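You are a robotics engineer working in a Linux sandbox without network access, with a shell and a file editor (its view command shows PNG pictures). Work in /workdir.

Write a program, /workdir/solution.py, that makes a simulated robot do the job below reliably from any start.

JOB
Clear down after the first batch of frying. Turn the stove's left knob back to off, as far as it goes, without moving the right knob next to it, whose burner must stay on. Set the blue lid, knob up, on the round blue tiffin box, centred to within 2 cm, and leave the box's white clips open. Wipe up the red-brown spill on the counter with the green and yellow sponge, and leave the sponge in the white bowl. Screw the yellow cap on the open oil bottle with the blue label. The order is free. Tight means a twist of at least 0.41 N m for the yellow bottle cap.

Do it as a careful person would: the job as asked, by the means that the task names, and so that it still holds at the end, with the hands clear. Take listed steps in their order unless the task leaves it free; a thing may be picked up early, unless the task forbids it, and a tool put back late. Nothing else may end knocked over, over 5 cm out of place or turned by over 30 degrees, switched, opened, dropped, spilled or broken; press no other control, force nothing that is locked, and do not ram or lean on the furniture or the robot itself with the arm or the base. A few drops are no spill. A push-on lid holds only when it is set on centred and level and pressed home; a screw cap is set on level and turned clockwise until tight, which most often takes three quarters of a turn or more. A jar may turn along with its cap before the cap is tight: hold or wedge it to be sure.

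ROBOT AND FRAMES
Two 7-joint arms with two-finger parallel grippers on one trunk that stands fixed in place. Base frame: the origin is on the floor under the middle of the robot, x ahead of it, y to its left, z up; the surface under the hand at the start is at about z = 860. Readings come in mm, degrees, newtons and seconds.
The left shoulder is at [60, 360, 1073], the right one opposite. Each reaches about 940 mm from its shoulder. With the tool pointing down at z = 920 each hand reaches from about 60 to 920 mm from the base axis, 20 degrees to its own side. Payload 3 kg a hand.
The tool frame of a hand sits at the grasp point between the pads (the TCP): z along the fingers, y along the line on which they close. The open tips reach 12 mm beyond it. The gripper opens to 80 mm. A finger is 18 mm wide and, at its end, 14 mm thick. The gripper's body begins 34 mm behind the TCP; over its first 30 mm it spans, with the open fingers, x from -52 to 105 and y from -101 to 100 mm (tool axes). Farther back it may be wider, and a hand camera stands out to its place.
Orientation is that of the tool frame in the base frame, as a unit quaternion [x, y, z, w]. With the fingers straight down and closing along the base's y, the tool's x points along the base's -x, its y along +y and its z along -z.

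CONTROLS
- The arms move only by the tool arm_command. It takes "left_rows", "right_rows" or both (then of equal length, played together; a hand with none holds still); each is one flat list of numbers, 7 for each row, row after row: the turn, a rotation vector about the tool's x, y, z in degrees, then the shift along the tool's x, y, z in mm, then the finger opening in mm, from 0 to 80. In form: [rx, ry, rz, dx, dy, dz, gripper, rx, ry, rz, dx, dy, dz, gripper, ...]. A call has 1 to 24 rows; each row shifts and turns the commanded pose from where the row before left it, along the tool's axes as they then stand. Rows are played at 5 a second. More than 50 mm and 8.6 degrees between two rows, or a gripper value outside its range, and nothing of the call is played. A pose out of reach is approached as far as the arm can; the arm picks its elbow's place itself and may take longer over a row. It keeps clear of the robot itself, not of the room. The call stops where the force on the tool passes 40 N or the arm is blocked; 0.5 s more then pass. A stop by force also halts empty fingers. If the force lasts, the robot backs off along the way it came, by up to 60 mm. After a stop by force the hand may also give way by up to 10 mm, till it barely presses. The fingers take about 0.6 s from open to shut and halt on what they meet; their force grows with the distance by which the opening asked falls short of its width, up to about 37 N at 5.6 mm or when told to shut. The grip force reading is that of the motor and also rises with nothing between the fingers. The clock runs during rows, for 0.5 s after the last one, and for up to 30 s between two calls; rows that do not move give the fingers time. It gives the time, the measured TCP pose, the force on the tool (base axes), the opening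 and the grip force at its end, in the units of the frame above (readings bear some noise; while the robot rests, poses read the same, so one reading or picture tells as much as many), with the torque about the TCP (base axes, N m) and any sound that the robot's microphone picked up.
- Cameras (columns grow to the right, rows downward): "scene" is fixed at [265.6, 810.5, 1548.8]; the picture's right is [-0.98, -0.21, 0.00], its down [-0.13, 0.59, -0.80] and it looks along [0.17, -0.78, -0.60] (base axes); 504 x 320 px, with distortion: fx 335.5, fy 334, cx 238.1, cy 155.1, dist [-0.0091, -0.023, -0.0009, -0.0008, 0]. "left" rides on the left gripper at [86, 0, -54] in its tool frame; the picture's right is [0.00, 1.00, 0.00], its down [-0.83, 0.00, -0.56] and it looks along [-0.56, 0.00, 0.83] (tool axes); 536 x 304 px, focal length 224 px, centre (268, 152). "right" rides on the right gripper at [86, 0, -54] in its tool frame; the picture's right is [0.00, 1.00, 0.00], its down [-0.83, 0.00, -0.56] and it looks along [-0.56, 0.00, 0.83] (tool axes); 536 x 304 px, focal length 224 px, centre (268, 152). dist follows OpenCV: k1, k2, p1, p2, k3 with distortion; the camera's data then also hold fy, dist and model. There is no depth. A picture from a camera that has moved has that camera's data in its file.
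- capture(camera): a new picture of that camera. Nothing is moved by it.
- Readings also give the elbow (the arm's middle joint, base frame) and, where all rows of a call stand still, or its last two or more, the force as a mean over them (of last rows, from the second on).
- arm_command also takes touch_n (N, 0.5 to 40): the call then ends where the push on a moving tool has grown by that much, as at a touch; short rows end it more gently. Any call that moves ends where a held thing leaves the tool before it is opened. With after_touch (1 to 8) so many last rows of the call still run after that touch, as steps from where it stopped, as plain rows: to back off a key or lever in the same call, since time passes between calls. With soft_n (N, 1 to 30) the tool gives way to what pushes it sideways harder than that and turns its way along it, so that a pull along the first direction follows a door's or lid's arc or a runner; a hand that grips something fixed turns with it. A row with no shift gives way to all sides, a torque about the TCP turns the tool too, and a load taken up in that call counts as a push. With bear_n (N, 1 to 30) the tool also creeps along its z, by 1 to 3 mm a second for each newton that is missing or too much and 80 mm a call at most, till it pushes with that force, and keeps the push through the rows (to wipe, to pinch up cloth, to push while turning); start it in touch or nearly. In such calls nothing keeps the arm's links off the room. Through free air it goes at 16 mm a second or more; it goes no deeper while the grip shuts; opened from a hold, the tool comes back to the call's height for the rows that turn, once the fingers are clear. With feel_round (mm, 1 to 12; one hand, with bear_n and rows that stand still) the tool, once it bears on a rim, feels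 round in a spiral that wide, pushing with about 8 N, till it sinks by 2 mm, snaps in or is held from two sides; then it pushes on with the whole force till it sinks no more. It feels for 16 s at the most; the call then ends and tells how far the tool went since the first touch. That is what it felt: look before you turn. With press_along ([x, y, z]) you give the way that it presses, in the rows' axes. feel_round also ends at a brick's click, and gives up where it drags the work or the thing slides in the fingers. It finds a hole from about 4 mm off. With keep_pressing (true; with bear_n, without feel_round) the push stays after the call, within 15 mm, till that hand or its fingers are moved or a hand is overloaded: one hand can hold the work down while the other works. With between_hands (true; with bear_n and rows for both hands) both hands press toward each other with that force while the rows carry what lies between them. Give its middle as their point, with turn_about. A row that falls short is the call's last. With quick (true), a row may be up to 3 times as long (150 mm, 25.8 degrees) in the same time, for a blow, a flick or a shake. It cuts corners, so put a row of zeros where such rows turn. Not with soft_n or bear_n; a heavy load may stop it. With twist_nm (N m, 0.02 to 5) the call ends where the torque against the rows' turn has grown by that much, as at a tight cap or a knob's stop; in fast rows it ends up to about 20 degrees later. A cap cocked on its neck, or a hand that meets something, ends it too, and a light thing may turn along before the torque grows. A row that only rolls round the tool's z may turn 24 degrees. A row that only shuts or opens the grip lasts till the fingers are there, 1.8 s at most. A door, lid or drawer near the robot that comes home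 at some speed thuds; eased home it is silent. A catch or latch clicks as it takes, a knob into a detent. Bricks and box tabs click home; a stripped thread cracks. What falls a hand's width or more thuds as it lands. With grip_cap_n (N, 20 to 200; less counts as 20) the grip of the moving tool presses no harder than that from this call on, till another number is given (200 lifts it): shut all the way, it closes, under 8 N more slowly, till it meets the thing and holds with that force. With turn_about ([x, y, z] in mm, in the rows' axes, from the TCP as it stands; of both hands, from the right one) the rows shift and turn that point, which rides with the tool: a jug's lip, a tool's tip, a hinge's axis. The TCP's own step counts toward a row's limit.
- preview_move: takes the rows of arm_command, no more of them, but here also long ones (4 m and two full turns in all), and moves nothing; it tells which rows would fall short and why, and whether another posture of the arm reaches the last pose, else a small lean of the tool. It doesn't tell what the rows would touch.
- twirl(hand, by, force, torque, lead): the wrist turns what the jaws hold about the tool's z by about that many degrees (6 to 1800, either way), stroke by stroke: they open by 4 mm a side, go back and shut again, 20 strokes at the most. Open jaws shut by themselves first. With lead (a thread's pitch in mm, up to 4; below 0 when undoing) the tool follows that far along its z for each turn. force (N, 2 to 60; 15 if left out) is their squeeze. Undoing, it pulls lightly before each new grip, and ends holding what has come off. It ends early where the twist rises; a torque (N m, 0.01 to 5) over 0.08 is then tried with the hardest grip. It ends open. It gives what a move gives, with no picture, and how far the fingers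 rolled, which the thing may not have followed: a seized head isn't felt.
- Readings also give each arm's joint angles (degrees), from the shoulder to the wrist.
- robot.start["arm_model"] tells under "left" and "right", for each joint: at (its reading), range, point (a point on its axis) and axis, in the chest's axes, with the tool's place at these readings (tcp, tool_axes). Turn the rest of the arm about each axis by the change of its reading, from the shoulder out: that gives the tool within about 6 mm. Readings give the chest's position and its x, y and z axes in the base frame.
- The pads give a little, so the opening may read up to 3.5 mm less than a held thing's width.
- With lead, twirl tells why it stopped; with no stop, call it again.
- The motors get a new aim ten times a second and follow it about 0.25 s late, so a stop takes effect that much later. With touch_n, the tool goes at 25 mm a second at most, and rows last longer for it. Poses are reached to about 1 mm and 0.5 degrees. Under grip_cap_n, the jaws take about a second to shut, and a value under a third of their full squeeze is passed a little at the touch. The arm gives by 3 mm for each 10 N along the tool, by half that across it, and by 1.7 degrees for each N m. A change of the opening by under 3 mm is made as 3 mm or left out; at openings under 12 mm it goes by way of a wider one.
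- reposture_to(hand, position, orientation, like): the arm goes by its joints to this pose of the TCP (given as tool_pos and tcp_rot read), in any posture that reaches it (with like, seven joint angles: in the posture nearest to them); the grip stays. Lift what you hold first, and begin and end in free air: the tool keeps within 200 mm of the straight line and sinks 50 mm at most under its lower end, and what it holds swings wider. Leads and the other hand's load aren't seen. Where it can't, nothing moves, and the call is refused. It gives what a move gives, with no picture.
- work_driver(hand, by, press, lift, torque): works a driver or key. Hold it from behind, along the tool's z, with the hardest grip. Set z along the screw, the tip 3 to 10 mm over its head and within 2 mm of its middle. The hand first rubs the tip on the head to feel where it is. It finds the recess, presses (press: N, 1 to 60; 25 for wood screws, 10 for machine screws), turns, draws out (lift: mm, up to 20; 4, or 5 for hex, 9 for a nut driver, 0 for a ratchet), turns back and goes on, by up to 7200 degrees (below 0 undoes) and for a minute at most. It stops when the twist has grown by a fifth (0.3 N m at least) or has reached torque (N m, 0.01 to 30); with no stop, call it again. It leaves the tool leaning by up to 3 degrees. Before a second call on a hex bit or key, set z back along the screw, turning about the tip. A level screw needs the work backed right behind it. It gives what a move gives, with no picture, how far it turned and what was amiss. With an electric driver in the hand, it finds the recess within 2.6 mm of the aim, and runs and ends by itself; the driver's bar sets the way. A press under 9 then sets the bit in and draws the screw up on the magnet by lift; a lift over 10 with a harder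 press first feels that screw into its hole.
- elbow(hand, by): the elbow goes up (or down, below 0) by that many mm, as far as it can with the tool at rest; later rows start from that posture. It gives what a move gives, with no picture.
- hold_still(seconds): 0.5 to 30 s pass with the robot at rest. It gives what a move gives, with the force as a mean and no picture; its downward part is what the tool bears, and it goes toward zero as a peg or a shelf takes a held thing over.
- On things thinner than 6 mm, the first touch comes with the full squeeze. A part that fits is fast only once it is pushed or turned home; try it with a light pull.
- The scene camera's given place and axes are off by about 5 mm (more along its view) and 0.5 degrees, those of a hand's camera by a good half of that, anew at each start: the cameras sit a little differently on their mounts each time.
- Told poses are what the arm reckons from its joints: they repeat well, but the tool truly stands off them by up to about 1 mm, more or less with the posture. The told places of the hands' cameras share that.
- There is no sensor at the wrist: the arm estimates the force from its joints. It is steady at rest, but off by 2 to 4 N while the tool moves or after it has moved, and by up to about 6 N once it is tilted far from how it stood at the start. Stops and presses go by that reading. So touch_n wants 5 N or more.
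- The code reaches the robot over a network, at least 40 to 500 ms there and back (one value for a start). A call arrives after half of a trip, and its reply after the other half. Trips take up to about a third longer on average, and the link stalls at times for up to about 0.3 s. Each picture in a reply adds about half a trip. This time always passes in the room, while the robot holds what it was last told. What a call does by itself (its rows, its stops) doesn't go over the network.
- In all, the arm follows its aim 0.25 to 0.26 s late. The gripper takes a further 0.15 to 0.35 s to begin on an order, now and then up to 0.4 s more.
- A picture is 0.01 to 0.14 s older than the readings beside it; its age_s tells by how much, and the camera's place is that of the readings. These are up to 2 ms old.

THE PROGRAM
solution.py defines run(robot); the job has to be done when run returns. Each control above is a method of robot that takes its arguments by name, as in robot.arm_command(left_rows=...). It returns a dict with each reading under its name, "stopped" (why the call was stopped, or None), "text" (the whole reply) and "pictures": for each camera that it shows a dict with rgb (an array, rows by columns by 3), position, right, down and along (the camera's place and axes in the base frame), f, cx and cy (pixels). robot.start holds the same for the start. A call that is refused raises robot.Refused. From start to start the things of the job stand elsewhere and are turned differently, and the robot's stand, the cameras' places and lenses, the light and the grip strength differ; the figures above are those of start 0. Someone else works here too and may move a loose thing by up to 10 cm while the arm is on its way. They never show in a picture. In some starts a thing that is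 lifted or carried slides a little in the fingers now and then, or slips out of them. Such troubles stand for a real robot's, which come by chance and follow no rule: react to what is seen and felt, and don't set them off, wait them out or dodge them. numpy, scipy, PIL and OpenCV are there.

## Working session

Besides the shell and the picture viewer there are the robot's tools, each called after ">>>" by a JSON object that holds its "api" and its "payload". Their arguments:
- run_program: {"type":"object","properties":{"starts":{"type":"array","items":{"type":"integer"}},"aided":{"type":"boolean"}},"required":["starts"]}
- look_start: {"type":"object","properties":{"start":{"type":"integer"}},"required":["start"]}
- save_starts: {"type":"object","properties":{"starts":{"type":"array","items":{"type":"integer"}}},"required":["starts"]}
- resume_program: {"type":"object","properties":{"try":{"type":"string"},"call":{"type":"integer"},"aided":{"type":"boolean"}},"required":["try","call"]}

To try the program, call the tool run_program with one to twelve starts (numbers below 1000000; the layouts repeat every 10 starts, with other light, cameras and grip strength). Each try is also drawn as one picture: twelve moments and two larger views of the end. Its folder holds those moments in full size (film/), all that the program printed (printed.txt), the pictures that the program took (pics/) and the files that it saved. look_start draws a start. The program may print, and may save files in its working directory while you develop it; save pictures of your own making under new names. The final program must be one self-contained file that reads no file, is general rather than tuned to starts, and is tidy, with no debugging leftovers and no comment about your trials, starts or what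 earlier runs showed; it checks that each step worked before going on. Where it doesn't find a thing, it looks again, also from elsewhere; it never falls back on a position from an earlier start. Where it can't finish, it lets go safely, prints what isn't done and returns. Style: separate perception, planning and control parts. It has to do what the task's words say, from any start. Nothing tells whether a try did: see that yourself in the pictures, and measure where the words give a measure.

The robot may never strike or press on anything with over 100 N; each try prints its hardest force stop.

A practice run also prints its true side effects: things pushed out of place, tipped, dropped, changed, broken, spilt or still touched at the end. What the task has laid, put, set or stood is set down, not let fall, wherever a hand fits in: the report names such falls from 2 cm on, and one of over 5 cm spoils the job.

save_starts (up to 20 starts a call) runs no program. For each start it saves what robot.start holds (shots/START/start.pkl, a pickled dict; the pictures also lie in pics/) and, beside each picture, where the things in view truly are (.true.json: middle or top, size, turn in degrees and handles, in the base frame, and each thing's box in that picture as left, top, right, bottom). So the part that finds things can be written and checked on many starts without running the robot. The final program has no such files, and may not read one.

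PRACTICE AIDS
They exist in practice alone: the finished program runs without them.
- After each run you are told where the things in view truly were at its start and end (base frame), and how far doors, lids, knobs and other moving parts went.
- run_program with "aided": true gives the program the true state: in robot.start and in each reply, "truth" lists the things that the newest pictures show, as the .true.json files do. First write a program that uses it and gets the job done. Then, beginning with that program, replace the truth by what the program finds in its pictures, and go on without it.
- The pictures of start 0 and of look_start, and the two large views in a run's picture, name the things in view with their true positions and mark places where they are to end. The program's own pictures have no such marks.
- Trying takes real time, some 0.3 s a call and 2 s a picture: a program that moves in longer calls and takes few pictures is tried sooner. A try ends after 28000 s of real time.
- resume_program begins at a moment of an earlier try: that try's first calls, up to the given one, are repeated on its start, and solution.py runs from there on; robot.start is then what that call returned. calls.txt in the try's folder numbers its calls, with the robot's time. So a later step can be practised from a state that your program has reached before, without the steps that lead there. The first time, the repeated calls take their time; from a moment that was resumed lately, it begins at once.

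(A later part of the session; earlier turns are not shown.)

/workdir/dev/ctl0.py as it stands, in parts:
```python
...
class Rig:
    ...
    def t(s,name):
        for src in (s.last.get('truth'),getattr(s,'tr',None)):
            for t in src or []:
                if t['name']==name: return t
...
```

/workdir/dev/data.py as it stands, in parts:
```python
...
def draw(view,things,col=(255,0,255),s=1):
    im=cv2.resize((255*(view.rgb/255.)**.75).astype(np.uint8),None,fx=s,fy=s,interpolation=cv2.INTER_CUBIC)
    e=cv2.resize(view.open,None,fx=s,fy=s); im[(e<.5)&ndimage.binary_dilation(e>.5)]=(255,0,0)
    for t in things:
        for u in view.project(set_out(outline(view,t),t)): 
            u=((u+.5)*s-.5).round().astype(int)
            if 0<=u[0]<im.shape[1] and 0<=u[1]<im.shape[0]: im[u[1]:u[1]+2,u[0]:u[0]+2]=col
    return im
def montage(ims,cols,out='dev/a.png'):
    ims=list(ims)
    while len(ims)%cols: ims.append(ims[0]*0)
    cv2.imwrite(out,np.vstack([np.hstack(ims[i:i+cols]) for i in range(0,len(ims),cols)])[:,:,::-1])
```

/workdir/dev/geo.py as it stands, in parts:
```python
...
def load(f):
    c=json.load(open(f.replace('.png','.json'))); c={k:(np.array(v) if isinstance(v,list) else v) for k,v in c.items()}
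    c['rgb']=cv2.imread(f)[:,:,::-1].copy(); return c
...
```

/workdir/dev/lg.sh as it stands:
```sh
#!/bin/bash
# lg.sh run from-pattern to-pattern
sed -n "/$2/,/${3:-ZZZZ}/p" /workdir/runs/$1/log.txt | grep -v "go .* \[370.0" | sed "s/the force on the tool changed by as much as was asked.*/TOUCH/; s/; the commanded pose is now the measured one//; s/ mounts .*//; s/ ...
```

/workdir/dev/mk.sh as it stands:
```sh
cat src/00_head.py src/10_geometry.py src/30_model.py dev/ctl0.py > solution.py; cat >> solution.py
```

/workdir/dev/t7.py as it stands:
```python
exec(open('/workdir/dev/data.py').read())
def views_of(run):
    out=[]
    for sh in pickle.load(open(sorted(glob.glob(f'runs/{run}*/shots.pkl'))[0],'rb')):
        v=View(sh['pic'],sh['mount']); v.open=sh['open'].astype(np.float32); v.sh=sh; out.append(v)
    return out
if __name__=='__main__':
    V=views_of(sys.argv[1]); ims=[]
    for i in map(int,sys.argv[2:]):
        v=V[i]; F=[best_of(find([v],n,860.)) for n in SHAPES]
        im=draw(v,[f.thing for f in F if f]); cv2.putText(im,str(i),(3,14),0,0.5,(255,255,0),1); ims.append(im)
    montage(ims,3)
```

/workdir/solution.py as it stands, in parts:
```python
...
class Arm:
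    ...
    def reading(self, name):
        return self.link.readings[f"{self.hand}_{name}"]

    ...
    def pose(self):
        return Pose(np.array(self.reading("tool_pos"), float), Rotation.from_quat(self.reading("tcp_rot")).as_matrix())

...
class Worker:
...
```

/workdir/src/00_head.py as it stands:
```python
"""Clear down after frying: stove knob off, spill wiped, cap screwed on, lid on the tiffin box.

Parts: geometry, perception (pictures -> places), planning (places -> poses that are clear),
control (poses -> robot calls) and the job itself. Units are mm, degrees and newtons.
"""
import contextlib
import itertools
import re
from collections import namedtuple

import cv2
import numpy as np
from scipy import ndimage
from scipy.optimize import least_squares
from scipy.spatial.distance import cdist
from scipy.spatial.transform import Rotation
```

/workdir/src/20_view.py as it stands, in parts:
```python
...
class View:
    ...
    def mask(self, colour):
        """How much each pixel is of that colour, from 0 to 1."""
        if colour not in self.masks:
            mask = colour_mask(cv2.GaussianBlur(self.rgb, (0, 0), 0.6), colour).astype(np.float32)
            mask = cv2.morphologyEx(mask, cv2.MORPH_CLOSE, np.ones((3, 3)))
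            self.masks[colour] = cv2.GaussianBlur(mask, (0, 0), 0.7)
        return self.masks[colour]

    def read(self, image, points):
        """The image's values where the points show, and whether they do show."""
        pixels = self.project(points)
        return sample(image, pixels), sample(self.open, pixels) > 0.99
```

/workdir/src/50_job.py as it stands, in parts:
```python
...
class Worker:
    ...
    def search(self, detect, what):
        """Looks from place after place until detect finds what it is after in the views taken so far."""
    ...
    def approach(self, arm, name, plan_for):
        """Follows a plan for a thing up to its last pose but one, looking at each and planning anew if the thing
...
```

View /workdir/dev/a.png

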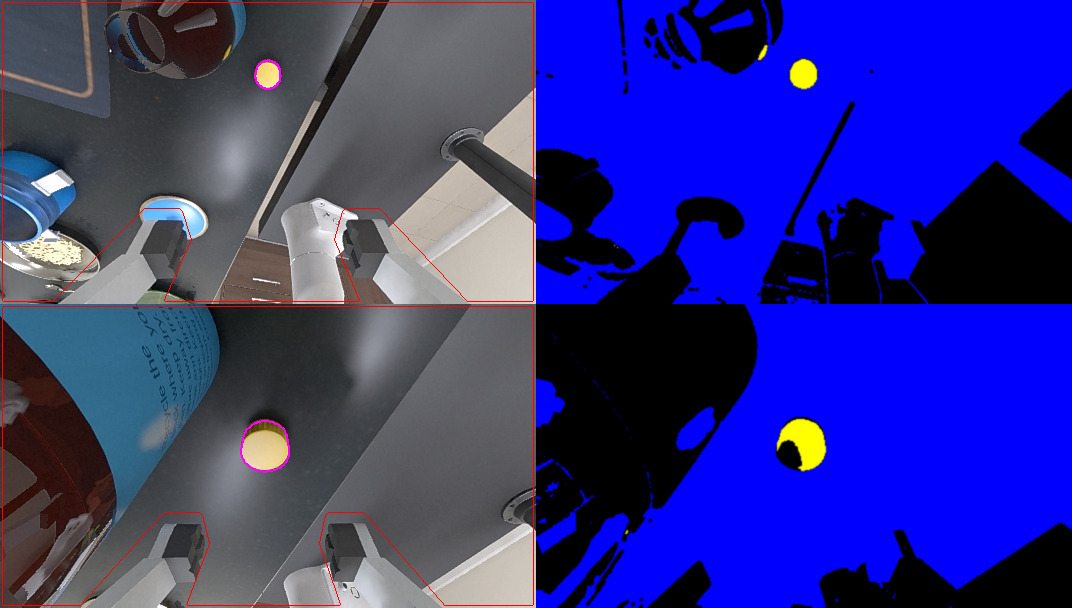

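```bash
cd /workdir; cat > dev/t25.py <<'E'
# close looks in approach(): which ones were not followed by a sighting
import glob,re,sys
for d in sorted(sum((glob.glob(f'/workdir/runs/{p}_start*') for p in sys.argv[1:]),[])):
    L=open(d+'/log.txt').read().split('\n'); out=[]; step=''
    for i,l in enumerate(L):
        if l.startswith('====='): step=l.split()[1]
        m=re.match(r'\d+ shot (\d+) (\w+)',l)
        if m and step not in('calibrate','turn'):
            prev=next(x for x in L[i-1::-1] if re.match(r'\d+ t\d+',x)); nxt=L[i+1]
            z=float(re.search(r'\[[-\d.]+, [-\d.]+, ([\d.]+)\]',prev).group(1)); gap=float(re.search(r'gap (\S+)',prev).group(1))
            if z<1200 and gap>45 and prev.split()[3]==m.group(2)[0] and not re.match(r'\s+(note|lies_in_bowl True)',nxt): out.append(f'{step}:{m.group(1)}@{z:.0f}')
    if out: print(d.split('/')[-1],out[:8])
E
python dev/t25.py 023 024 027 032 033; grep -h "check_load False" -c runs/03[23]*/log.txt | tr '\n' ' '; python - <<'E'
import pickle,cv2,numpy as np
S=pickle.load(open('/workdir/runs/033_start208/shots.pkl','rb')); im=np.asarray(S[47]['pic']['rgb'])
for p in ((150,250),(155,255),(150,265),(140,280),(125,265),(175,235),(160,240)): print(im[p], cv2.cvtColor(im[p][None,None].astype(np.float32)/255,cv2.COLOR_RGB2HSV).round(2))
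E
```

```text
033_start207 ['wipe:28@916']
033_start208 ['screw:47@954', 'screw:51@955', 'screw:55@954', 'screw:59@956', 'screw:63@955', 'screw:69@954', 'screw:73@956', 'screw:77@954']
033_start210 ['leave:34@916']
0 0 0 0 0 0 0 0 0 0 0 0 0 0 0 0 0 [223 196 144] [[[39.49  0.35  0.87]]]
[230 203 148] [[[40.24  0.36  0.9 ]]]
[228 198 136] [[[40.43  0.4   0.89]]]
[218 186 109] [[[42.39  0.5   0.85]]]
[94 69  2] [[[43.7   0.98  0.37]]]
[106 108 117] [[[2.2909e+02 9.0000e-02 4.6000e-01]]]
[109 111 120] [[[2.2909e+02 9.0000e-02 4.7000e-01]]]
```

```bash
cd /workdir; cat > dev/t26.py <<'E'
exec(open('/workdir/dev/t7.py').read().split("if __name__")[0])
ims=[]
for a in sys.argv[1:]:
    run,i,c=a.split(':'); v=views_of(run)[int(i)]
    ims+= [draw(v,[]), np.dstack([(255*v.mask(c)).astype(np.uint8)]*3)]
montage(ims,2)
E
python dev/t26.py 033_start207:28:sponge 033_start210:34:sponge; cat dev/t14.py; for r in 033_start201 033_start208; do W=170 dev/lg.sh $r "= turn" "= wipe" | tail -19 | grep -v match_panel; done; cat src/26_stove.py
```

```text
# first-survey recognition over all runs
__name__='x'; exec(open('/workdir/dev/t7.py').read())
for run in sorted(sum((glob.glob(f'runs/{p}*') for p in sys.argv[1:]),[])):
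    if not glob.glob(run+'/shots.pkl'): continue
    V=views_of(run[5:]); o=[]; t0=time.time()
    for n in SHAPES:
        tr=next((t for v in V[:20] if (t:=truth_thing(n,v.sh['truth']))),None)
        F=[best_of(find([v],n,860.)) for v in V[:2]]
        o.append(n+' '+'/'.join('-' if not f else '%.2f'%f.support+('' if not tr or distance(f.thing.p,tr.p)<15 else '!BAD') for f in F))
    print(run[5:],' | '.join(o),'%.1fs'%(time.time()-t0))
44 t81 l n1 {'grip_cap_n': 200.0} [811.2,91,1105.2] gap 79.9 0.0 F [2,-0,-0] q [32,28,-14,89,-18,24,36] 
45 t83 l n6  [810.7,90.6,968.5] gap 79.9 0.1 F [3,-2,-0] q [35,39,-19,93,-22,10,45] 
46 shot 21 left
   bar_angle 28.5
47 t87 l n9  [890.1,102,909.7] gap 79.9 0.2 F [1,-1,-1] q [25,58,-12,67,-17,15,37] 
48 t93 l n24 {'touch_n': 6.0} [903.8,101.8,909.1] gap 79.9 0.0 F [-2,-1,0] q [23,61,-10,61,-16,18,35] 
49 t95 l n16 {'touch_n': 6.0} [904,102.5,909.1] gap 79.9 0.1 F [-1,0,-1] q [23,61,-10,61,-16,17,34] stopped in row 5 (left hand): TOUCH
50 t96 l n2  [899.2,101.5,909.6] gap 79.9 0.0 F [2,-1,-2] q [24,60,-11,63,-16,17,36] 
51 t98 l n3  [898.8,115.8,918.4] gap 79.9 0.1 F [2,-2,-0] q [23,58,-11,66,-16,17,35] 
52 t99 l n5 {'touch_n': 10} [907.6,116,919.3] gap 79.9 0.0 F [1,-2,-1] q [22,60,-10,62,-16,18,34] 
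53 t102 l n12 {'touch_n': 18} [908.3,86.1,918.8] gap 79.9 0.1 F [0,1,-0] q [24,63,-10,56,-15,22,35] 
54 t107 l n22 {'touch_n': 14} [906.4,84.3,909.1] gap 79.9 0.2 F [-2,-2,2] q [24,64,-10,57,-15,20,36] stopped in row 22 (left hand): TOUCH
55 t110 l n7  [889.9,85.8,920] gap 79.9 0.0 F [1,-2,-1] q [26,58,-12,65,-16,18,38] 
56 t112 l n7  [811.1,90.5,967.4] gap 79.9 0.0 F [2,0,-0] q [35,39,-19,93,-21,10,44] 
57 shot 22 left
   bar_angle 117.0
===== wipe up the spill after call 57
42 t74 l n1 {'grip_cap_n': 200.0} [810.5,141.6,1105] gap 80.1 0.1 F [1,3,0] q [29,26,-14,92,-10,26,26] 
43 t76 l n6  [810.2,142,968.8] gap 80.1 0.0 F [0,2,1] q [30,36,-16,97,-12,11,31] 
44 shot 20 left
   bar_angle 30.0
45 t80 l n9  [890.8,152,908.8] gap 80.1 0.1 F [-0,2,0] q [21,55,-10,71,-8,17,25] 
46 t81 l n1  [892,151.3,909.3] gap 80.1 0.1 F [-1,2,-1] q [21,55,-10,71,-8,17,26] 
47 t86 l n24 {'touch_n': 6.0} [903.9,152,909.5] gap 79.8 0.0 F [-1,3,0] q [20,58,-9,66,-8,19,24] stopped in row 22 (left hand): TOUCH
48 t87 l n2  [899.3,152,909.2] gap 80.1 0.1 F [0,3,-0] q [20,57,-10,68,-8,18,25] 
49 t88 l n3  [899.5,165.9,919.5] gap 80.1 0.0 F [-0,3,-1] q [19,55,-9,70,-8,18,23] 
50 t90 l n5 {'touch_n': 10} [907.1,166.2,919.5] gap 80.1 0.0 F [-1,4,1] q [18,57,-8,66,-8,20,23] 
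51 t93 l n12 {'touch_n': 18} [907.4,137.6,919.2] gap 79.8 0.0 F [-0,4,2] q [21,59,-9,62,-8,22,25] 
52 t98 l n22 {'touch_n': 14} [907,135.7,910.5] gap 80.1 0.0 F [-3,3,3] q [21,60,-9,63,-8,20,25] stopped in row 20 (left hand): TOUCH
53 t100 l n7  [889.8,137.6,920.8] gap 80.1 0.1 F [1,2,-0] q [23,54,-11,71,-9,18,27] 
54 t102 l n7  [810.8,141.7,968.9] gap 80.1 0.1 F [0,3,1] q [30,36,-16,96,-12,12,31] 
55 shot 21 left
   bar_angle 118.5
===== wipe up the spill after call 55
# ======================================================================================
# Perception: the stove's knobs, which sit on an upright panel that faces the robot
# ======================================================================================

KNOB_SPACING = 90.0
BAR_STANDOFF = 25.0
BAR_AT_OFF = 120.0
# The white lettering and dots round a knob: to the right, up, width and height.
KNOB_MARKS = [(-30.5, 16.5, 11, 4.5), (-30.5, -16.5, 12, 4.5), (26.5, -19, 11, 4),
              (-20, 11.5, 2.5, 2.5), (-20, -11.5, 2.5, 2.5), (15, -18, 2.5, 2.5)]
PANEL_LEFT, PANEL_RIGHT, PANEL_HALF_HEIGHT = -48.0, 132.0, 23.0


def panel_pattern(cell):
    """How the panel looks round its two knobs."""
    fine = 0.25
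    right, up = np.meshgrid(np.arange(PANEL_LEFT, PANEL_RIGHT, fine),
                            np.arange(PANEL_HALF_HEIGHT, -PANEL_HALF_HEIGHT, -fine))
    pattern = np.zeros(right.shape, np.float32)
    for knob in (0, KNOB_SPACING):
        pattern[np.hypot(right - knob, up) < 20] = -0.35
        for r, u, width, height in KNOB_MARKS:
            pattern[(np.abs(right - knob - r) < width / 2) & (np.abs(up - u) < height / 2)] = 1.0
    return cv2.GaussianBlur(pattern, (0, 0), cell / fine * 0.8)[::int(cell / fine), ::int(cell / fine)]


def log_brightness(view):
    return np.log(view.rgb.astype(np.float32).mean(-1) + 12)


def match_panel(views, low, high, cell, depth_step):
    """The place within a box for the left knob's foot at which the views best show the panel, and how well."""
    pattern = panel_pattern(cell)
    y, z = np.meshgrid(np.arange(high[1] - PANEL_LEFT, low[1] - PANEL_RIGHT, -cell),
                       np.arange(high[2] + PANEL_HALF_HEIGHT, low[2] - PANEL_HALF_HEIGHT, -cell))
    images = [log_brightness(view) for view in views]
    best = (-1.0, None)
    for x in np.arange(low[0], high[0], depth_step):
        score = 0.0
        for view, image in zip(views, images):
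            level, shows = view.read(image, np.dstack([np.full(y.shape, x), y, z]))
            whole = cv2.matchTemplate(shows.astype(np.float32), np.ones_like(pattern), cv2.TM_CCORR) > 0.97 * pattern.size
            score = score + whole * cv2.matchTemplate(level.astype(np.float32), pattern, cv2.TM_CCOEFF_NORMED)
        row, column = np.unravel_index(np.argmax(score), score.shape)
        if score[row, column] / len(views) > best[0]:
            best = (score[row, column] / len(views), np.array([x, high[1] - column * cell, high[2] - row * cell]))
    return best


def find_left_knob(views, counter, expected=None):
    """Where the left knob's axis meets the panel; None if the views do not show both knobs."""
    if expected is None:
        expected = match_panel(views, (650, -400, counter + 20), (1100, 500, counter + 110), 2.0, 5.0)[1]
    score, knob = match_panel(views, expected - (12, 8, 8), expected + (12, 8, 8), 0.5, 1.0)
    return knob if score > 0.45 else None


def bar_angle(view, knob):
    """How far the knob's bar is turned clockwise from upright."""
    angles = np.arange(-45, 135, 1.5)
    along, across = np.meshgrid(np.arange(-13, 13.1, 1.0), np.arange(-6, 6.1, 0.5))
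    image, strength = log_brightness(view), []
    for angle in angles:
        points = np.dstack([np.full(along.shape, -BAR_STANDOFF), across, along]) @ turn(X, angle).T + knob
        strength.append((np.diff(np.median(view.read(image, points)[0], axis=1)) ** 2).sum())
    return float(angles[np.argmax(ndimage.gaussian_filter1d(strength, 1.5, mode="wrap"))])
```

View /workdir/dev/a.png

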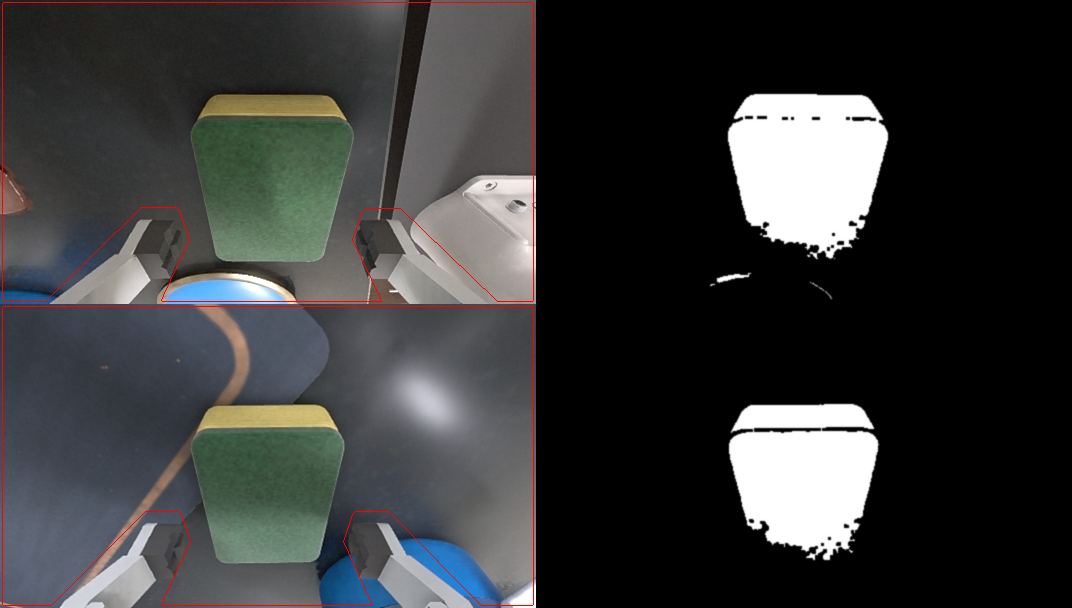

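```bash
cd /workdir; cat > dev/exp_knob.py <<'E'
def run(robot):
    robot.start.setdefault('arm_model', _MODEL)
    w = Worker(robot); arm = w.arms[0]
    def see(tag):
        for cam in ('left','scene'):
            b=[t for t in robot.capture(camera=cam).get('truth') or [] if t['name']=='left stove knob']
            if b: print(tag,b[0]['now'],arm.pose.p.round(1),arm.reading('wrist_force')); return
        print(tag,'not in view')
    exec(_EXP)
E
mk(){ cat src/*.py dev/exp_knob.py > solution.py; python - "$1" <<'P' >> solution.py
import sys,pickle
print('_MODEL =',repr(pickle.load(open('shots/0/start.pkl','rb'))['arm_model'])); print('_EXP =',repr(sys.argv[1]))
P
}; declare -f mk > dev/mk.sh; mk "
see('at stop')
arm.play([shifted(arm.aim,3*Z)],4); see('up 3')
arm.play([shifted(arm.aim,4*Z)],4); see('up 7')
arm.play([shifted(arm.aim,4*Z-18*X)],4); see('out')
"
```

```text
(no output)
```

>>> {"api": "resume_program", "payload": {"try": "runs/033_start201", "call": 54, "aided": true}}

```text
start 201: the program ran to its end; ended at 112 s after 7 calls; force stops 0; side effects: sponge was laid on the spill, not wiped over it; picture: runs/034_start201/film.png
truly, at the start (base frame, mm): left stove knob middle [934.0, 55.0, 906.0], turned to 90.0 degrees (shut 0.0, open 170.0); tiffin lid middle [320.0, 211.0, 879.0], turned 171.0 degrees; blue tiffin box middle [570.0, 243.0, 903.0], turned 57.0 degrees; sponge middle [318.0, 76.0, 876.0]; mixing bowl top [396.0, -414.0, 868.0], turned 163.0 degrees; blue oil bottle middle [314.0, -173.0, 961.0], turned 41.0 degrees; right stove knob middle [934.0, -35.0, 906.0], turned to 90.0 degrees (shut 0.0, open 170.0); back tiffin clip middle [471.0, 235.0, 906.0], turned to 100.0 degrees (shut 0.0, open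 100.0); front tiffin clip middle [615.0, 154.0, 906.0], turned to 100.0 degrees (shut 0.0, open 100.0); kadai pan middle [674.0, -190.0, 908.0], turned -90.0 degrees; side tiffin clip middle [619.0, 330.0, 906.0], turned to 100.0 degrees (shut 0.0, open 100.0); mustard cup middle [602.0, -351.0, 885.0], turned -90.0 degrees; cumin cup middle [562.0, -400.0, 885.0], turned -90.0 degrees; coriander cup middle [663.0, -361.0, 885.0], turned -90.0 degrees; chilli cup middle [624.0, -409.0, 885.0], turned -90.0 degrees; round spice box middle [624.0, -409.0, 890.0], turned -90.0 degrees
truly, at the end (base frame, mm): left stove knob middle [934.0, 55.0, 906.0], turned to 1.3 degrees (shut 0.0, open 170.0); tiffin lid middle [320.0, 211.0, 879.0], turned 171.0 degrees; blue tiffin box middle [570.0, 243.0, 903.0], turned 57.0 degrees; sponge middle [318.0, 76.0, 876.0]; mixing bowl top [396.0, -414.0, 868.0], turned 163.0 degrees; blue oil bottle middle [314.0, -173.0, 961.0], turned 41.0 degrees; right stove knob middle [934.0, -35.0, 906.0], turned to 90.0 degrees (shut 0.0, open 170.0); left pan support middle [1078.0, 215.0, 952.0], turned -90.0 degrees; blue work mat middle [734.0, -133.0, 861.0], turned -90.0 degrees; front tiffin clip middle [615.0, 154.0, 906.0], turned to 100.0 degrees (shut 0.0, open 100.0); white salt jar middle [879.0, -206.0, 917.0], turned -90.0 degrees; salt jar lid middle [879.0, -206.0, 967.0], turned -90.0 degrees; lime middle [850.0, 410.0, 883.0], turned -90.0 degrees; black tawa pan middle [1054.0, -151.0, 993.0], turned 75.0 degrees; lime middle [925.0, 420.0, 883.0], turned -30.0 degrees; kadai pan middle [674.0, -190.0, 908.0], turned -90.0 degrees
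truly, parts that move: left stove knob turns from 0 (shut) to 170 (open) degrees: 90 at the start, -0 to 90 on the way, 1.3 at the end; right stove knob turns from 0 (shut) to 170 (open) degrees: 90 at the start, 90 to 90 on the way, 90 at the end; back tiffin clip turns from 0 (shut) to 100 (open) degrees: 100 at the start, 100 to 100 on the way, 100 at the end; front tiffin clip turns from 0 (shut) to 100 (open) degrees: 100 at the start, 100 to 100 on the way, 100 at the end; side tiffin clip turns from 0 (shut) to 100 (open) degrees: 100 at the start, 100 to 100 on the way, 100 at the end
at stop -0.0 [906.4  84.3 909.2] [-1.8, -2.1, 2.3]
up 3 0.0 [907.4  85.3 910.7] [-0.4, -5.1, -0.8]
up 7 1.3 [907.3  86.4 914.7] [1.8, -2.6, -2.9]
out 1.3 [890.2  85.6 919.6] [1.7, -0.5, -0.8]
```

```bash
cd /workdir && wc -l src/*.py && cat src/00_head.py src/10_geometry.py src/15_things.py src/20_view.py
```

```text
   17 src/00_head.py
   52 src/10_geometry.py
   76 src/15_things.py
   87 src/20_view.py
  172 src/22_fit.py
  108 src/24_counter.py
   68 src/26_stove.py
  126 src/30_model.py
  307 src/35_planner.py
  147 src/40_control.py
  226 src/50_job.py
  250 src/60_steps.py
 1636 total
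"""Clear down after frying: stove knob off, spill wiped, cap screwed on, lid on the tiffin box.

Parts: geometry, perception (pictures -> places), planning (places -> poses that are clear),
control (poses -> robot calls) and the job itself. Units are mm, degrees and newtons.
"""
import contextlib
import itertools
import re
from collections import namedtuple

import cv2
import numpy as np
from scipy import ndimage
from scipy.optimize import least_squares
from scipy.spatial.distance import cdist
from scipy.spatial.transform import Rotation

# ======================================================================================
# Geometry
# ======================================================================================

X, Y, Z = np.eye(3)
HANDS = ("left", "right")
Pose = namedtuple("Pose", "p R")


def unit(v):
    v = np.asarray(v, float)
    return v / np.linalg.norm(v)


def turn(axis, degrees):
    return Rotation.from_rotvec(unit(axis) * np.radians(degrees)).as_matrix()


def heading(degrees):
    return np.array([np.cos(np.radians(degrees)), np.sin(np.radians(degrees))])


def bearing(v):
    return float(np.degrees(np.arctan2(v[1], v[0])))


def wrap(degrees, period=360.0):
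    return (degrees + period / 2) % period - period / 2


def distance(a, b):
    return float(np.linalg.norm(np.subtract(a, b)))


def at(xy, z):
    return np.array([xy[0], xy[1], z], float)


def facing(yaw=0.0, pitch=0.0, roll=0.0):
    """Tool axes: fingers down with the camera toward the robot, then rolled about the
    fingers, pitched forward and yawed."""
    return turn(Z, yaw) @ turn(Y, -pitch) @ np.diag([-1.0, 1.0, -1.0]) @ turn(Z, roll)


def shifted(pose, by):
    return Pose(pose.p + by, pose.R)


def backed(pose, by):
    return Pose(pose.p - by * pose.R[:, 2], pose.R)


# ======================================================================================
# The things of the job: their shapes, with heights counted from where they stand
# ======================================================================================

Thing = namedtuple("Thing", "name p yaw")
Shape = namedtuple("Shape", "colour points fill posts")
Post = namedtuple("Post", "radius height out toward", defaults=(0.0, 0.0))


def rings(*profile):
    """Points on level circles, each given by its radius and height."""
    return np.array([[*(r * heading(a)), h] for r, h in profile for a in range(0, 360, 6)])


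def box_points(xs, ys, zs, spacing=14.0):
    """Points on the faces of a box."""
    axes = [np.linspace(a, b, 2 + int((b - a) / spacing)) for a, b in (xs, ys, zs)]
    grid = np.stack(np.meshgrid(*axes, indexing="ij"), -1)
    skin = np.ones(grid.shape[:3], bool)
    skin[1:-1, 1:-1, 1:-1] = False
    return grid[skin]


def slab(length, width, height, corner):
    """Points of a block with rounded upright edges."""
    inner = np.array([length / 2 - corner, width / 2 - corner])
    return np.array([[*(inner * np.sign(heading(a)) + corner * heading(a)), h]
                     for h in (0, height) for a in np.arange(7.5, 360, 15)])


CLIPS = np.array([0, 124, 236])  # The directions in which the box's open clips stand out.
CLIP_POSTS = [Post(radius, 61, out, clip + aside)
              for clip in CLIPS for radius, out, aside in ((20, 92, 0), (11, 113, -3.5), (11, 113, 3.5))]

# The points span the coloured part, of which at least the share "fill" shows that colour.
# The posts are upright cylinders that together enclose the whole thing.
SHAPES = {
    "box": Shape("blue", rings((68.2, 2), (70.7, 85.3)), 0.05, [Post(70, 86)] + CLIP_POSTS),
    "lid": Shape("blue", rings((61, 10.8)), 0.8, [Post(70, 19), Post(15, 38)]),
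    "bottle": Shape("blue", rings((36.4, 7.3), (36.4, 115.6)), 0.7,
                    [Post(36, 135), Post(32, 156), Post(26, 172), Post(17, 207)]),
    "cap": Shape("yellow", rings((16.6, 1), (16.6, 16.4)), 0.75, [Post(17, 17)]),
    "sponge": Shape("sponge", slab(92, 64, 32, 6), 0.75, [Post(37, 32, out) for out in (-22, 0, 22)]),
    "bowl": Shape("white", rings((30, 0), (56, 25), (67, 46), (74.4, 68.2)), 0.88, [Post(75, 68)]),
}


def height_of(name):
    return max(post.height for post in SHAPES[name].posts)


def radius_of(name):
    return max(post.out + post.radius for post in SHAPES[name].posts)


def set_out(points, thing):
    return points @ turn(Z, thing.yaw).T + thing.p


def posts_of(thing):
    """The place, radius and top of each post."""
    return [(thing.p[:2] + post.out * heading(thing.yaw + post.toward), post.radius, thing.p[2] + post.height)
            for post in SHAPES[thing.name].posts]


def hulls(thing):
    """Convex sets of points that together enclose the thing."""
    if thing.name == "sponge":
        return [set_out(box_points((-46, 46), (-32, 32), (0, 32)), thing)]
    return [rings((radius, thing.p[2]), (radius, top))[::2] + at(xy, 0) for xy, radius, top in posts_of(thing)]


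def bulk(thing):
    return np.vstack(hulls(thing))


# ======================================================================================
# Perception: one picture
# ======================================================================================

def colour_mask(rgb, colour):
    hue, saturation, value = cv2.split(cv2.cvtColor(rgb.astype(np.float32) / 255, cv2.COLOR_RGB2HSV))
    chroma = saturation * value
    dark = np.percentile(value, 25)

    def hued(low, high, least_saturation, least_chroma):
        return (wrap(hue - (low + high) / 2) ** 2 < ((high - low) / 2) ** 2) \
            & (saturation > least_saturation) & (chroma > least_chroma)

    if colour == "blue":
        return hued(190, 232, 0.52, 0.10) | hued(190, 232, 0.3, 0.2)
    if colour == "yellow":
        return hued(34, 62, 0.4, 0.11)
    if colour == "sponge":
        return hued(34, 66, 0.35, 0.10) | hued(104, 170, 0.25, 0.045)
    if colour == "brown":
        return hued(6, 26, 0.33, 0.09)
    if colour == "white":
        return (saturation < 0.24) & (value > min(2.4 * dark, 0.42))
    bare = (value < 2.4 * dark) & ((saturation < 0.3) | hued(200, 240, 0, 0) & (saturation < 0.52))
    # Glare fades into the dark counter without an edge.
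    smooth, count = ndimage.label(ndimage.gaussian_gradient_magnitude(np.log(value + 0.1), 1.2) < 0.045)
    mostly_bare = np.r_[False, ndimage.mean(bare, smooth, range(1, count + 1)) > 0.6]
    return bare | mostly_bare[smooth] & (saturation < 0.3)


def remounted(camera, mount):
    """The camera's true pose: the told one, shifted and turned (degrees) in its own axes."""
    return Pose(camera.p + camera.R @ mount[:3], camera.R @ Rotation.from_rotvec(mount[3:], degrees=True).as_matrix())


def sample(image, pixels):
    return ndimage.map_coordinates(image, [pixels[..., 1], pixels[..., 0]], order=1, cval=0.0)


class View:
    """A picture with its camera. The covers are convex sets of points that hide what lies behind them."""

    def __init__(self, picture, mount, covers=()):
        self.rgb = np.asarray(picture["rgb"], np.uint8)
        self.focal = np.array([picture["f"], picture.get("fy", picture["f"])])
        self.middle = np.array([picture["cx"], picture["cy"]]) - 0.5
        if picture.get("dist") is not None:
            lens = np.vstack([np.c_[np.diag(self.focal), self.middle], Z])
            self.rgb = cv2.undistort(self.rgb, lens, np.array(picture["dist"]))
        axes = np.column_stack([picture[k] for k in ("right", "down", "along")])
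        self.told = Pose(np.array(picture["position"], float), Rotation.from_matrix(axes).as_matrix())
        self.camera = remounted(self.told, mount)
        self.masks = {}
        hidden = np.zeros(self.rgb.shape[:2], bool)
        for cover in covers:
            hidden |= self.silhouette(cover)
        self.open = ndimage.binary_erosion(~hidden, iterations=3).astype(np.float32)

    def project(self, points, camera=None):
        camera = camera or self.camera
        local = (points - camera.p) @ camera.R
        return self.middle + self.focal * local[..., :2] / np.maximum(local[..., 2:], 5.0)

    def on_level(self, pixel, z):
        """The point of that height that the pixel shows; None if its ray does not go down to it."""
        ray = self.camera.R @ np.r_[(pixel - self.middle) / self.focal, 1.0]
        return self.camera.p + ray * (z - self.camera.p[2]) / ray[2] if ray[2] < -0.15 else None

    def silhouette(self, points):
        image = np.zeros(self.rgb.shape[:2], np.uint8)
        hull = cv2.convexHull(np.clip(self.project(points), -4000, 4000).round().astype(np.int32))
        return cv2.fillConvexPoly(image, hull, 1) > 0

    def mask(self, colour):
        """How much each pixel is of that colour, from 0 to 1."""
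        if colour not in self.masks:
            mask = colour_mask(cv2.GaussianBlur(self.rgb, (0, 0), 0.6), colour).astype(np.float32)
            mask = cv2.morphologyEx(mask, cv2.MORPH_CLOSE, np.ones((3, 3)))
            self.masks[colour] = cv2.GaussianBlur(mask, (0, 0), 0.7)
        return self.masks[colour]

    def read(self, image, points):
        """The image's values where the points show, and whether they do show."""
        pixels = self.project(points)
        return sample(image, pixels), sample(self.open, pixels) > 0.99
```

```bash
cd /workdir && cat src/22_fit.py src/24_counter.py
```

```text
# ======================================================================================
# Perception: things, found by laying their outlines on the edges of their colours
# ======================================================================================

Edges = namedtuple("Edges", "points pixels normals shown")
Sighting = namedtuple("Sighting", "thing support view edges")
OUTLINE_POINTS = 96
MOUNT_SPREAD = np.array([1.0, 1.0, 2.5, 0.12, 0.12, 0.12])


def outline(view, thing):
    """Points of the thing, in its own axes, evenly spread round the edge of its coloured part."""
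    points = SHAPES[thing.name].points
    if thing.name == "bottle":
        toward = view.camera.p[:2] - thing.p[:2]
        radius, (low, high) = points[0, 0], points[[0, -1], 2]
        half = np.degrees(np.arccos(min(1.0, radius / np.linalg.norm(toward))))
        arc = bearing(toward) - thing.yaw + np.linspace(-half, half, 25)
        loop = np.array([[*(radius * heading(a)), h] for h, way in ((low, arc), (high, arc[::-1])) for a in way])
    else:
        loop = points[cv2.convexHull(view.project(set_out(points, thing)).astype(np.float32), returnPoints=False)[:, 0]]
    if cv2.contourArea(view.project(set_out(loop, thing)).astype(np.float32), oriented=True) < 0:
        loop = loop[::-1]
    loop = np.vstack([loop, loop[:1]])
    length = np.r_[0, np.cumsum(np.linalg.norm(np.diff(view.project(set_out(loop, thing)), axis=0), axis=1))]
    steps = np.linspace(0, length[-1], OUTLINE_POINTS, endpoint=False)
    return np.column_stack([np.interp(steps, length, column) for column in loop.T])


def nearest_edges(view, thing, reach):
    """For each point of the outline that shows, the nearest place within reach where the colour ends."""
    points = outline(view, thing)
    pixels = view.project(set_out(points, thing))
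    along = np.roll(pixels, -1, 0) - np.roll(pixels, 1, 0)
    normals = np.c_[along[:, 1], -along[:, 0]] / (np.linalg.norm(along, axis=1)[:, None] + 1e-9)
    offsets = np.arange(-np.ceil(reach), np.ceil(reach) + 1)
    probes = pixels[:, None] + offsets[:, None] * normals[:, None]
    level, shows = sample(view.mask(SHAPES[thing.name].colour), probes) - 0.5, sample(view.open, probes) > 0.99
    ends = (level[:, :-1] > 0) & (level[:, 1:] <= 0) & shows[:, :-1] & shows[:, 1:]
    where = np.where(ends, offsets[:-1] + level[:, :-1] / np.maximum(level[:, :-1] - level[:, 1:], 1e-6), np.inf)
    where = where[np.arange(len(where)), np.abs(where).argmin(1)]
    found = np.isfinite(where)
    return Edges(points[found], pixels[found] + where[found, None] * normals[found], normals[found],
                 int((found | shows[:, len(offsets) // 2]).sum()))


def misses(view, thing, edges, camera=None):
    """How far, in pixels, each edge lies outside the thing's outline."""
    return ((edges.pixels - view.project(set_out(edges.points, thing), camera)) * edges.normals).sum(1)


def apparent_radius(view, thing):
    return np.sqrt(cv2.contourArea(view.project(set_out(outline(view, thing), thing)).astype(np.float32)) / np.pi)


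def is_filled(view, thing):
    """Whether the thing's colour fills its outline."""
    inside = np.zeros(view.open.shape, np.uint8)
    cv2.fillPoly(inside, [view.project(set_out(outline(view, thing), thing)).round().astype(np.int32)], 1)
    shape, inside = SHAPES[thing.name], inside * view.open
    return (view.mask(shape.colour) * inside).sum() > shape.fill * (inside.sum() + 1)


def fit(view, thing, any_height=False, least_shown=0.45):
    """Moves a guess until its outline lies on the edges in the picture; None if it does not fit."""
    free = np.eye(4)[[True, True, any_height, thing.name == "sponge"]]

    def moved(step):
        change = step[1:] @ free
        return Thing(thing.name, thing.p + change[:3], thing.yaw + change[3])

    def cost(step):
        bleed = 0.9 + 0.9 * np.tanh(step[0])
        return np.r_[misses(view, moved(step), edges) - bleed, 2 * step[0], 0.02 * step[1:]]

    size = apparent_radius(view, thing)
    if not 3 < size < 400:
        return None
    for share in (0.5, 0.3, 0.15, 0.06):
        reach = max(3.5, share * size)
        edges = nearest_edges(view, thing, reach)
        if len(edges.points) < 16:
            return None
        solved = least_squares(cost, np.zeros(1 + len(free)), loss="cauchy", f_scale=reach / 3, ftol=1e-4)
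        thing = moved(solved.x)
    close = (np.abs(solved.fun[:len(edges.points)]) < 1.0 + 0.03 * size).sum()
    if edges.shown < least_shown * OUTLINE_POINTS or close < 0.65 * edges.shown or not is_filled(view, thing):
        return None
    return Sighting(thing, close / OUTLINE_POINTS, view, edges)


def patches(view, colour):
    """The middle and radius of each patch of that colour, and of each round swelling in one."""
    mask = (view.mask(colour) * view.open > 0.5).astype(np.uint8)
    for left, top, width, height, area in cv2.connectedComponentsWithStats(mask)[2][1:]:
        if area > 30:
            yield np.array([left + width / 2, top + height / 2]), max(width, height) / 2
    depth = cv2.distanceTransform(mask, cv2.DIST_L2, 5)
    labels, count = ndimage.label((depth == ndimage.maximum_filter(depth, 25)) & (depth > 6))
    for row, column in ndimage.maximum_position(depth, labels, range(1, count + 1)):
        yield np.array([column, row], float), depth[row, column]


def guesses(view, name, z):
    """Where a thing standing at that height might be."""
    shape, places = SHAPES[name], []
    for pixel, radius in patches(view, shape.colour):
        middle = view.on_level(pixel, z + shape.points[:, 2].mean())
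        if middle is None or any(distance(middle, place) < 8 for place in places):
            continue
        guess = Thing(name, at(middle, z), 0.0)
        if 0.5 < radius / (apparent_radius(view, guess) + 1e-6) < 2.6:
            places.append(middle)
            yield from (guess._replace(yaw=yaw) for yaw in ((0, 45, 90, 135) if name == "sponge" else (0,)))


def is_credible(view, thing):
    """The cap stands on the bare counter, unlike a cup of spice; the bowl is evenly bright, unlike a steel dish."""
    if thing.name == "cap":
        bare, shows = view.read(view.mask("bare"), set_out(rings((radius_of("cap") + 22, 0)), thing))
        return bare[shows].sum() > 0.68 * shows.sum()
    if thing.name == "bowl":
        inside = view.silhouette(set_out(SHAPES["bowl"].points * (0.9, 0.9, 1), thing)) & (view.open > 0.5)
        dim, bright = np.percentile(view.rgb.max(-1)[inside], (15, 85)) if inside.any() else (0, 1)
        return dim > 0.62 * bright
    return True


def find(views, name, z, expected=None, **options):
    """The sightings of a thing that stands at height z. One that is expected is sought near its place only."""
    sightings = []
    for view in views:
        for guess in itertools.chain(guesses(view, name, z), [expected] if expected else []):
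            if not expected or distance(guess.p[:2], expected.p[:2]) < 220:
                sightings.append(fit(view, guess, **options))
    return [seen for seen in sightings
            if seen and (expected or seen.support > 0.55) and is_credible(seen.view, seen.thing)]


def best_of(sightings):
    return max(sightings, key=lambda sighting: sighting.support, default=None)


def clip_bearing(views, box):
    """How the box is turned, told by its white clips."""
    clip = np.array([[out, across, 48] for out in (92, 100, 108, 116) for across in (-12, -6, 0, 6, 12)])
    points = np.array([set_out(clip, box._replace(yaw=yaw)) for yaw in range(360)])
    whiteness = np.zeros(360)
    for view in views:
        beside = view.mask("white") * view.open * ~view.silhouette(set_out(SHAPES["box"].points, box))
        white = view.read(beside, points)[0].mean(1)
        whiteness += white - np.maximum(np.roll(white, 20), np.roll(white, -20)).clip(0, white)
    return float(ndimage.gaussian_filter1d(sum(np.roll(whiteness, -turned) for turned in CLIPS), 1.0, mode="wrap").argmax())


def calibrate(sightings, counter):
    """A camera's error on its mount, and the counter's height, from sightings of one thing from several sides.

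    The third value is the misfit in pixels, which is large if the thing was moved meanwhile."""
    first = sightings[0].thing

    def residuals(v):
        thing = first._replace(p=first.p + v[6:9])
        return [misses(s.view, thing, s.edges, remounted(s.view.told, v[:6])) - v[9] for s in sightings]

    def cost(v):
        return np.concatenate([*residuals(v), v[:6] / MOUNT_SPREAD, [(first.p[2] + v[8] - counter) / 2, v[9]]])

    v = least_squares(cost, np.zeros(10), loss="soft_l1", f_scale=2.0).x
    return v[:6], first.p[2] + v[8], max(np.median(np.abs(r)) for r in residuals(v))


# ======================================================================================
# Perception: the counter, seen as level maps
# ======================================================================================

class Chart:
    """A level grid of cells over a part of the counter."""

    def __init__(self, low, high, cell):
        self.low, self.cell = np.array(low, float), cell
        self.xy = np.stack(np.meshgrid(*[np.arange(a, b, cell) for a, b in zip(low, high)], indexing="ij"), -1)

    def points(self, z):
        return np.dstack([self.xy, np.full(self.xy.shape[:2], z)])

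    def near(self, xy, radius):
        return np.linalg.norm(self.xy - xy[:2], axis=-1) < radius

    def lookup(self, values, xy):
        return ndimage.map_coordinates(values, ((np.atleast_2d(xy)[:, :2] - self.low) / self.cell).T,
                                       order=1, mode="nearest")

    def room(self, taken):
        """Each cell's distance to the nearest taken cell."""
        return ndimage.distance_transform_edt(~taken) * self.cell if taken.any() else np.full(taken.shape, 1e3)


WORKSPACE = Chart((120, -650), (1000, 700), 3.0)
REACH = 920.0


def behind(view, things, points):
    """Which of the points lie in line with one of the things."""
    hidden = np.zeros(view.open.shape, bool)
    for hull in itertools.chain(*map(hulls, things)):
        hidden |= view.silhouette(hull)
    return view.read(ndimage.binary_dilation(hidden, iterations=3) * 1.0, points)[0] > 0


def votes(views, colour, z, things=()):
    """For each cell at that height: how many views show it in that colour, and how many show it at all."""
    agree, show = np.zeros((2, *WORKSPACE.xy.shape[:2]))
    for view in views:
        level, shows = view.read(view.mask(colour), WORKSPACE.points(z))
        shows &= ~behind(view, things, WORKSPACE.points(z))
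        agree += shows & (level > 0.5)
        show += shows
    return agree, show


def other_things(views, z, things):
    """The cells at that height that no view sees through to the bare counter, the things of the job apart."""
    bare, show = votes(views, "bare", z, things)
    taken = (bare == 0) & (show > 0)
    return ndimage.binary_opening(ndimage.binary_closing(taken, iterations=2), iterations=2)


def front_edge(views, counter):
    """How far ahead the bare counter begins."""
    bare, show = votes(views, "bare", counter)
    is_counter = bare.sum(1) > 0.7 * show.sum(1)
    return WORKSPACE.xy[np.argmax(ndimage.binary_opening(is_counter, iterations=3)), 0, 0]


def find_spill(views, counter, things):
    """The middle of the red-brown patch that lies flat on the bare counter, within reach; None if none shows."""
    brown, show = votes(views, "brown", counter, things)
    bare = votes(views, "bare", counter, things)[0]
    flat = (brown == show) & (show > 0) & WORKSPACE.near(np.zeros(2), REACH)
    labels, count = ndimage.label(ndimage.binary_opening(flat, iterations=3))
    best, best_score = None, 0.0
    for label in range(1, count + 1):
        patch = labels == label
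        away = WORKSPACE.room(patch)
        border = (away > 9) & (away < 24) & (show > 0)
        score = bare[border].sum() / (show[border].sum() + 1)
        if 700 < patch.sum() * WORKSPACE.cell ** 2 < 20000 and score > max(best_score, 0.78):
            best, best_score = WORKSPACE.xy[patch].mean(0), score
    return best


def find_stains(views, centre, counter, things):
    """The places round the centre that are redder than the counter; None if the views show too little of it."""
    chart = Chart(centre - 125, centre + 125, 1.5)
    points = chart.points(counter)
    red, shown, stained = np.zeros((3, *points.shape[:2]), bool)
    for view in views:
        rgb = cv2.GaussianBlur(view.rgb.astype(np.float32), (0, 0), 0.9)
        redness, shows = view.read((rgb[..., 0] - rgb[..., 1]) / (rgb[..., 1] + 15), points)
        shows &= chart.near(centre, 123) & ~behind(view, things, points)
        if shows.sum() > 1000:
            red |= shows & (redness > np.median(redness[shows]) + 0.17)
            shown |= shows
    labels, count = ndimage.label(red, np.ones((3, 3)))
    for label in range(1, count + 1):
        patch = labels == label
        # Patterns and other things run on out of the region; a stain ends inside it.
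        if patch.sum() > 3 and not (patch & ~chart.near(centre, 115)).any():
            stained |= patch
    return chart.xy[stained] if shown[chart.near(centre, 60)].mean() > 0.7 else None


def lies_in_bowl(view, bowl):
    """Whether a view from above shows the sponge, and shows it within the bowl's rim."""
    sponge = view.mask("sponge") * view.open
    rim, round_rim = (view.silhouette(set_out(rings((radius, height_of("bowl"))), bowl)) for radius in (75, 100))
    return sponge[rim].mean() > 0.12 and sponge[round_rim & ~rim].sum() < 0.1 * sponge[rim].sum()
```

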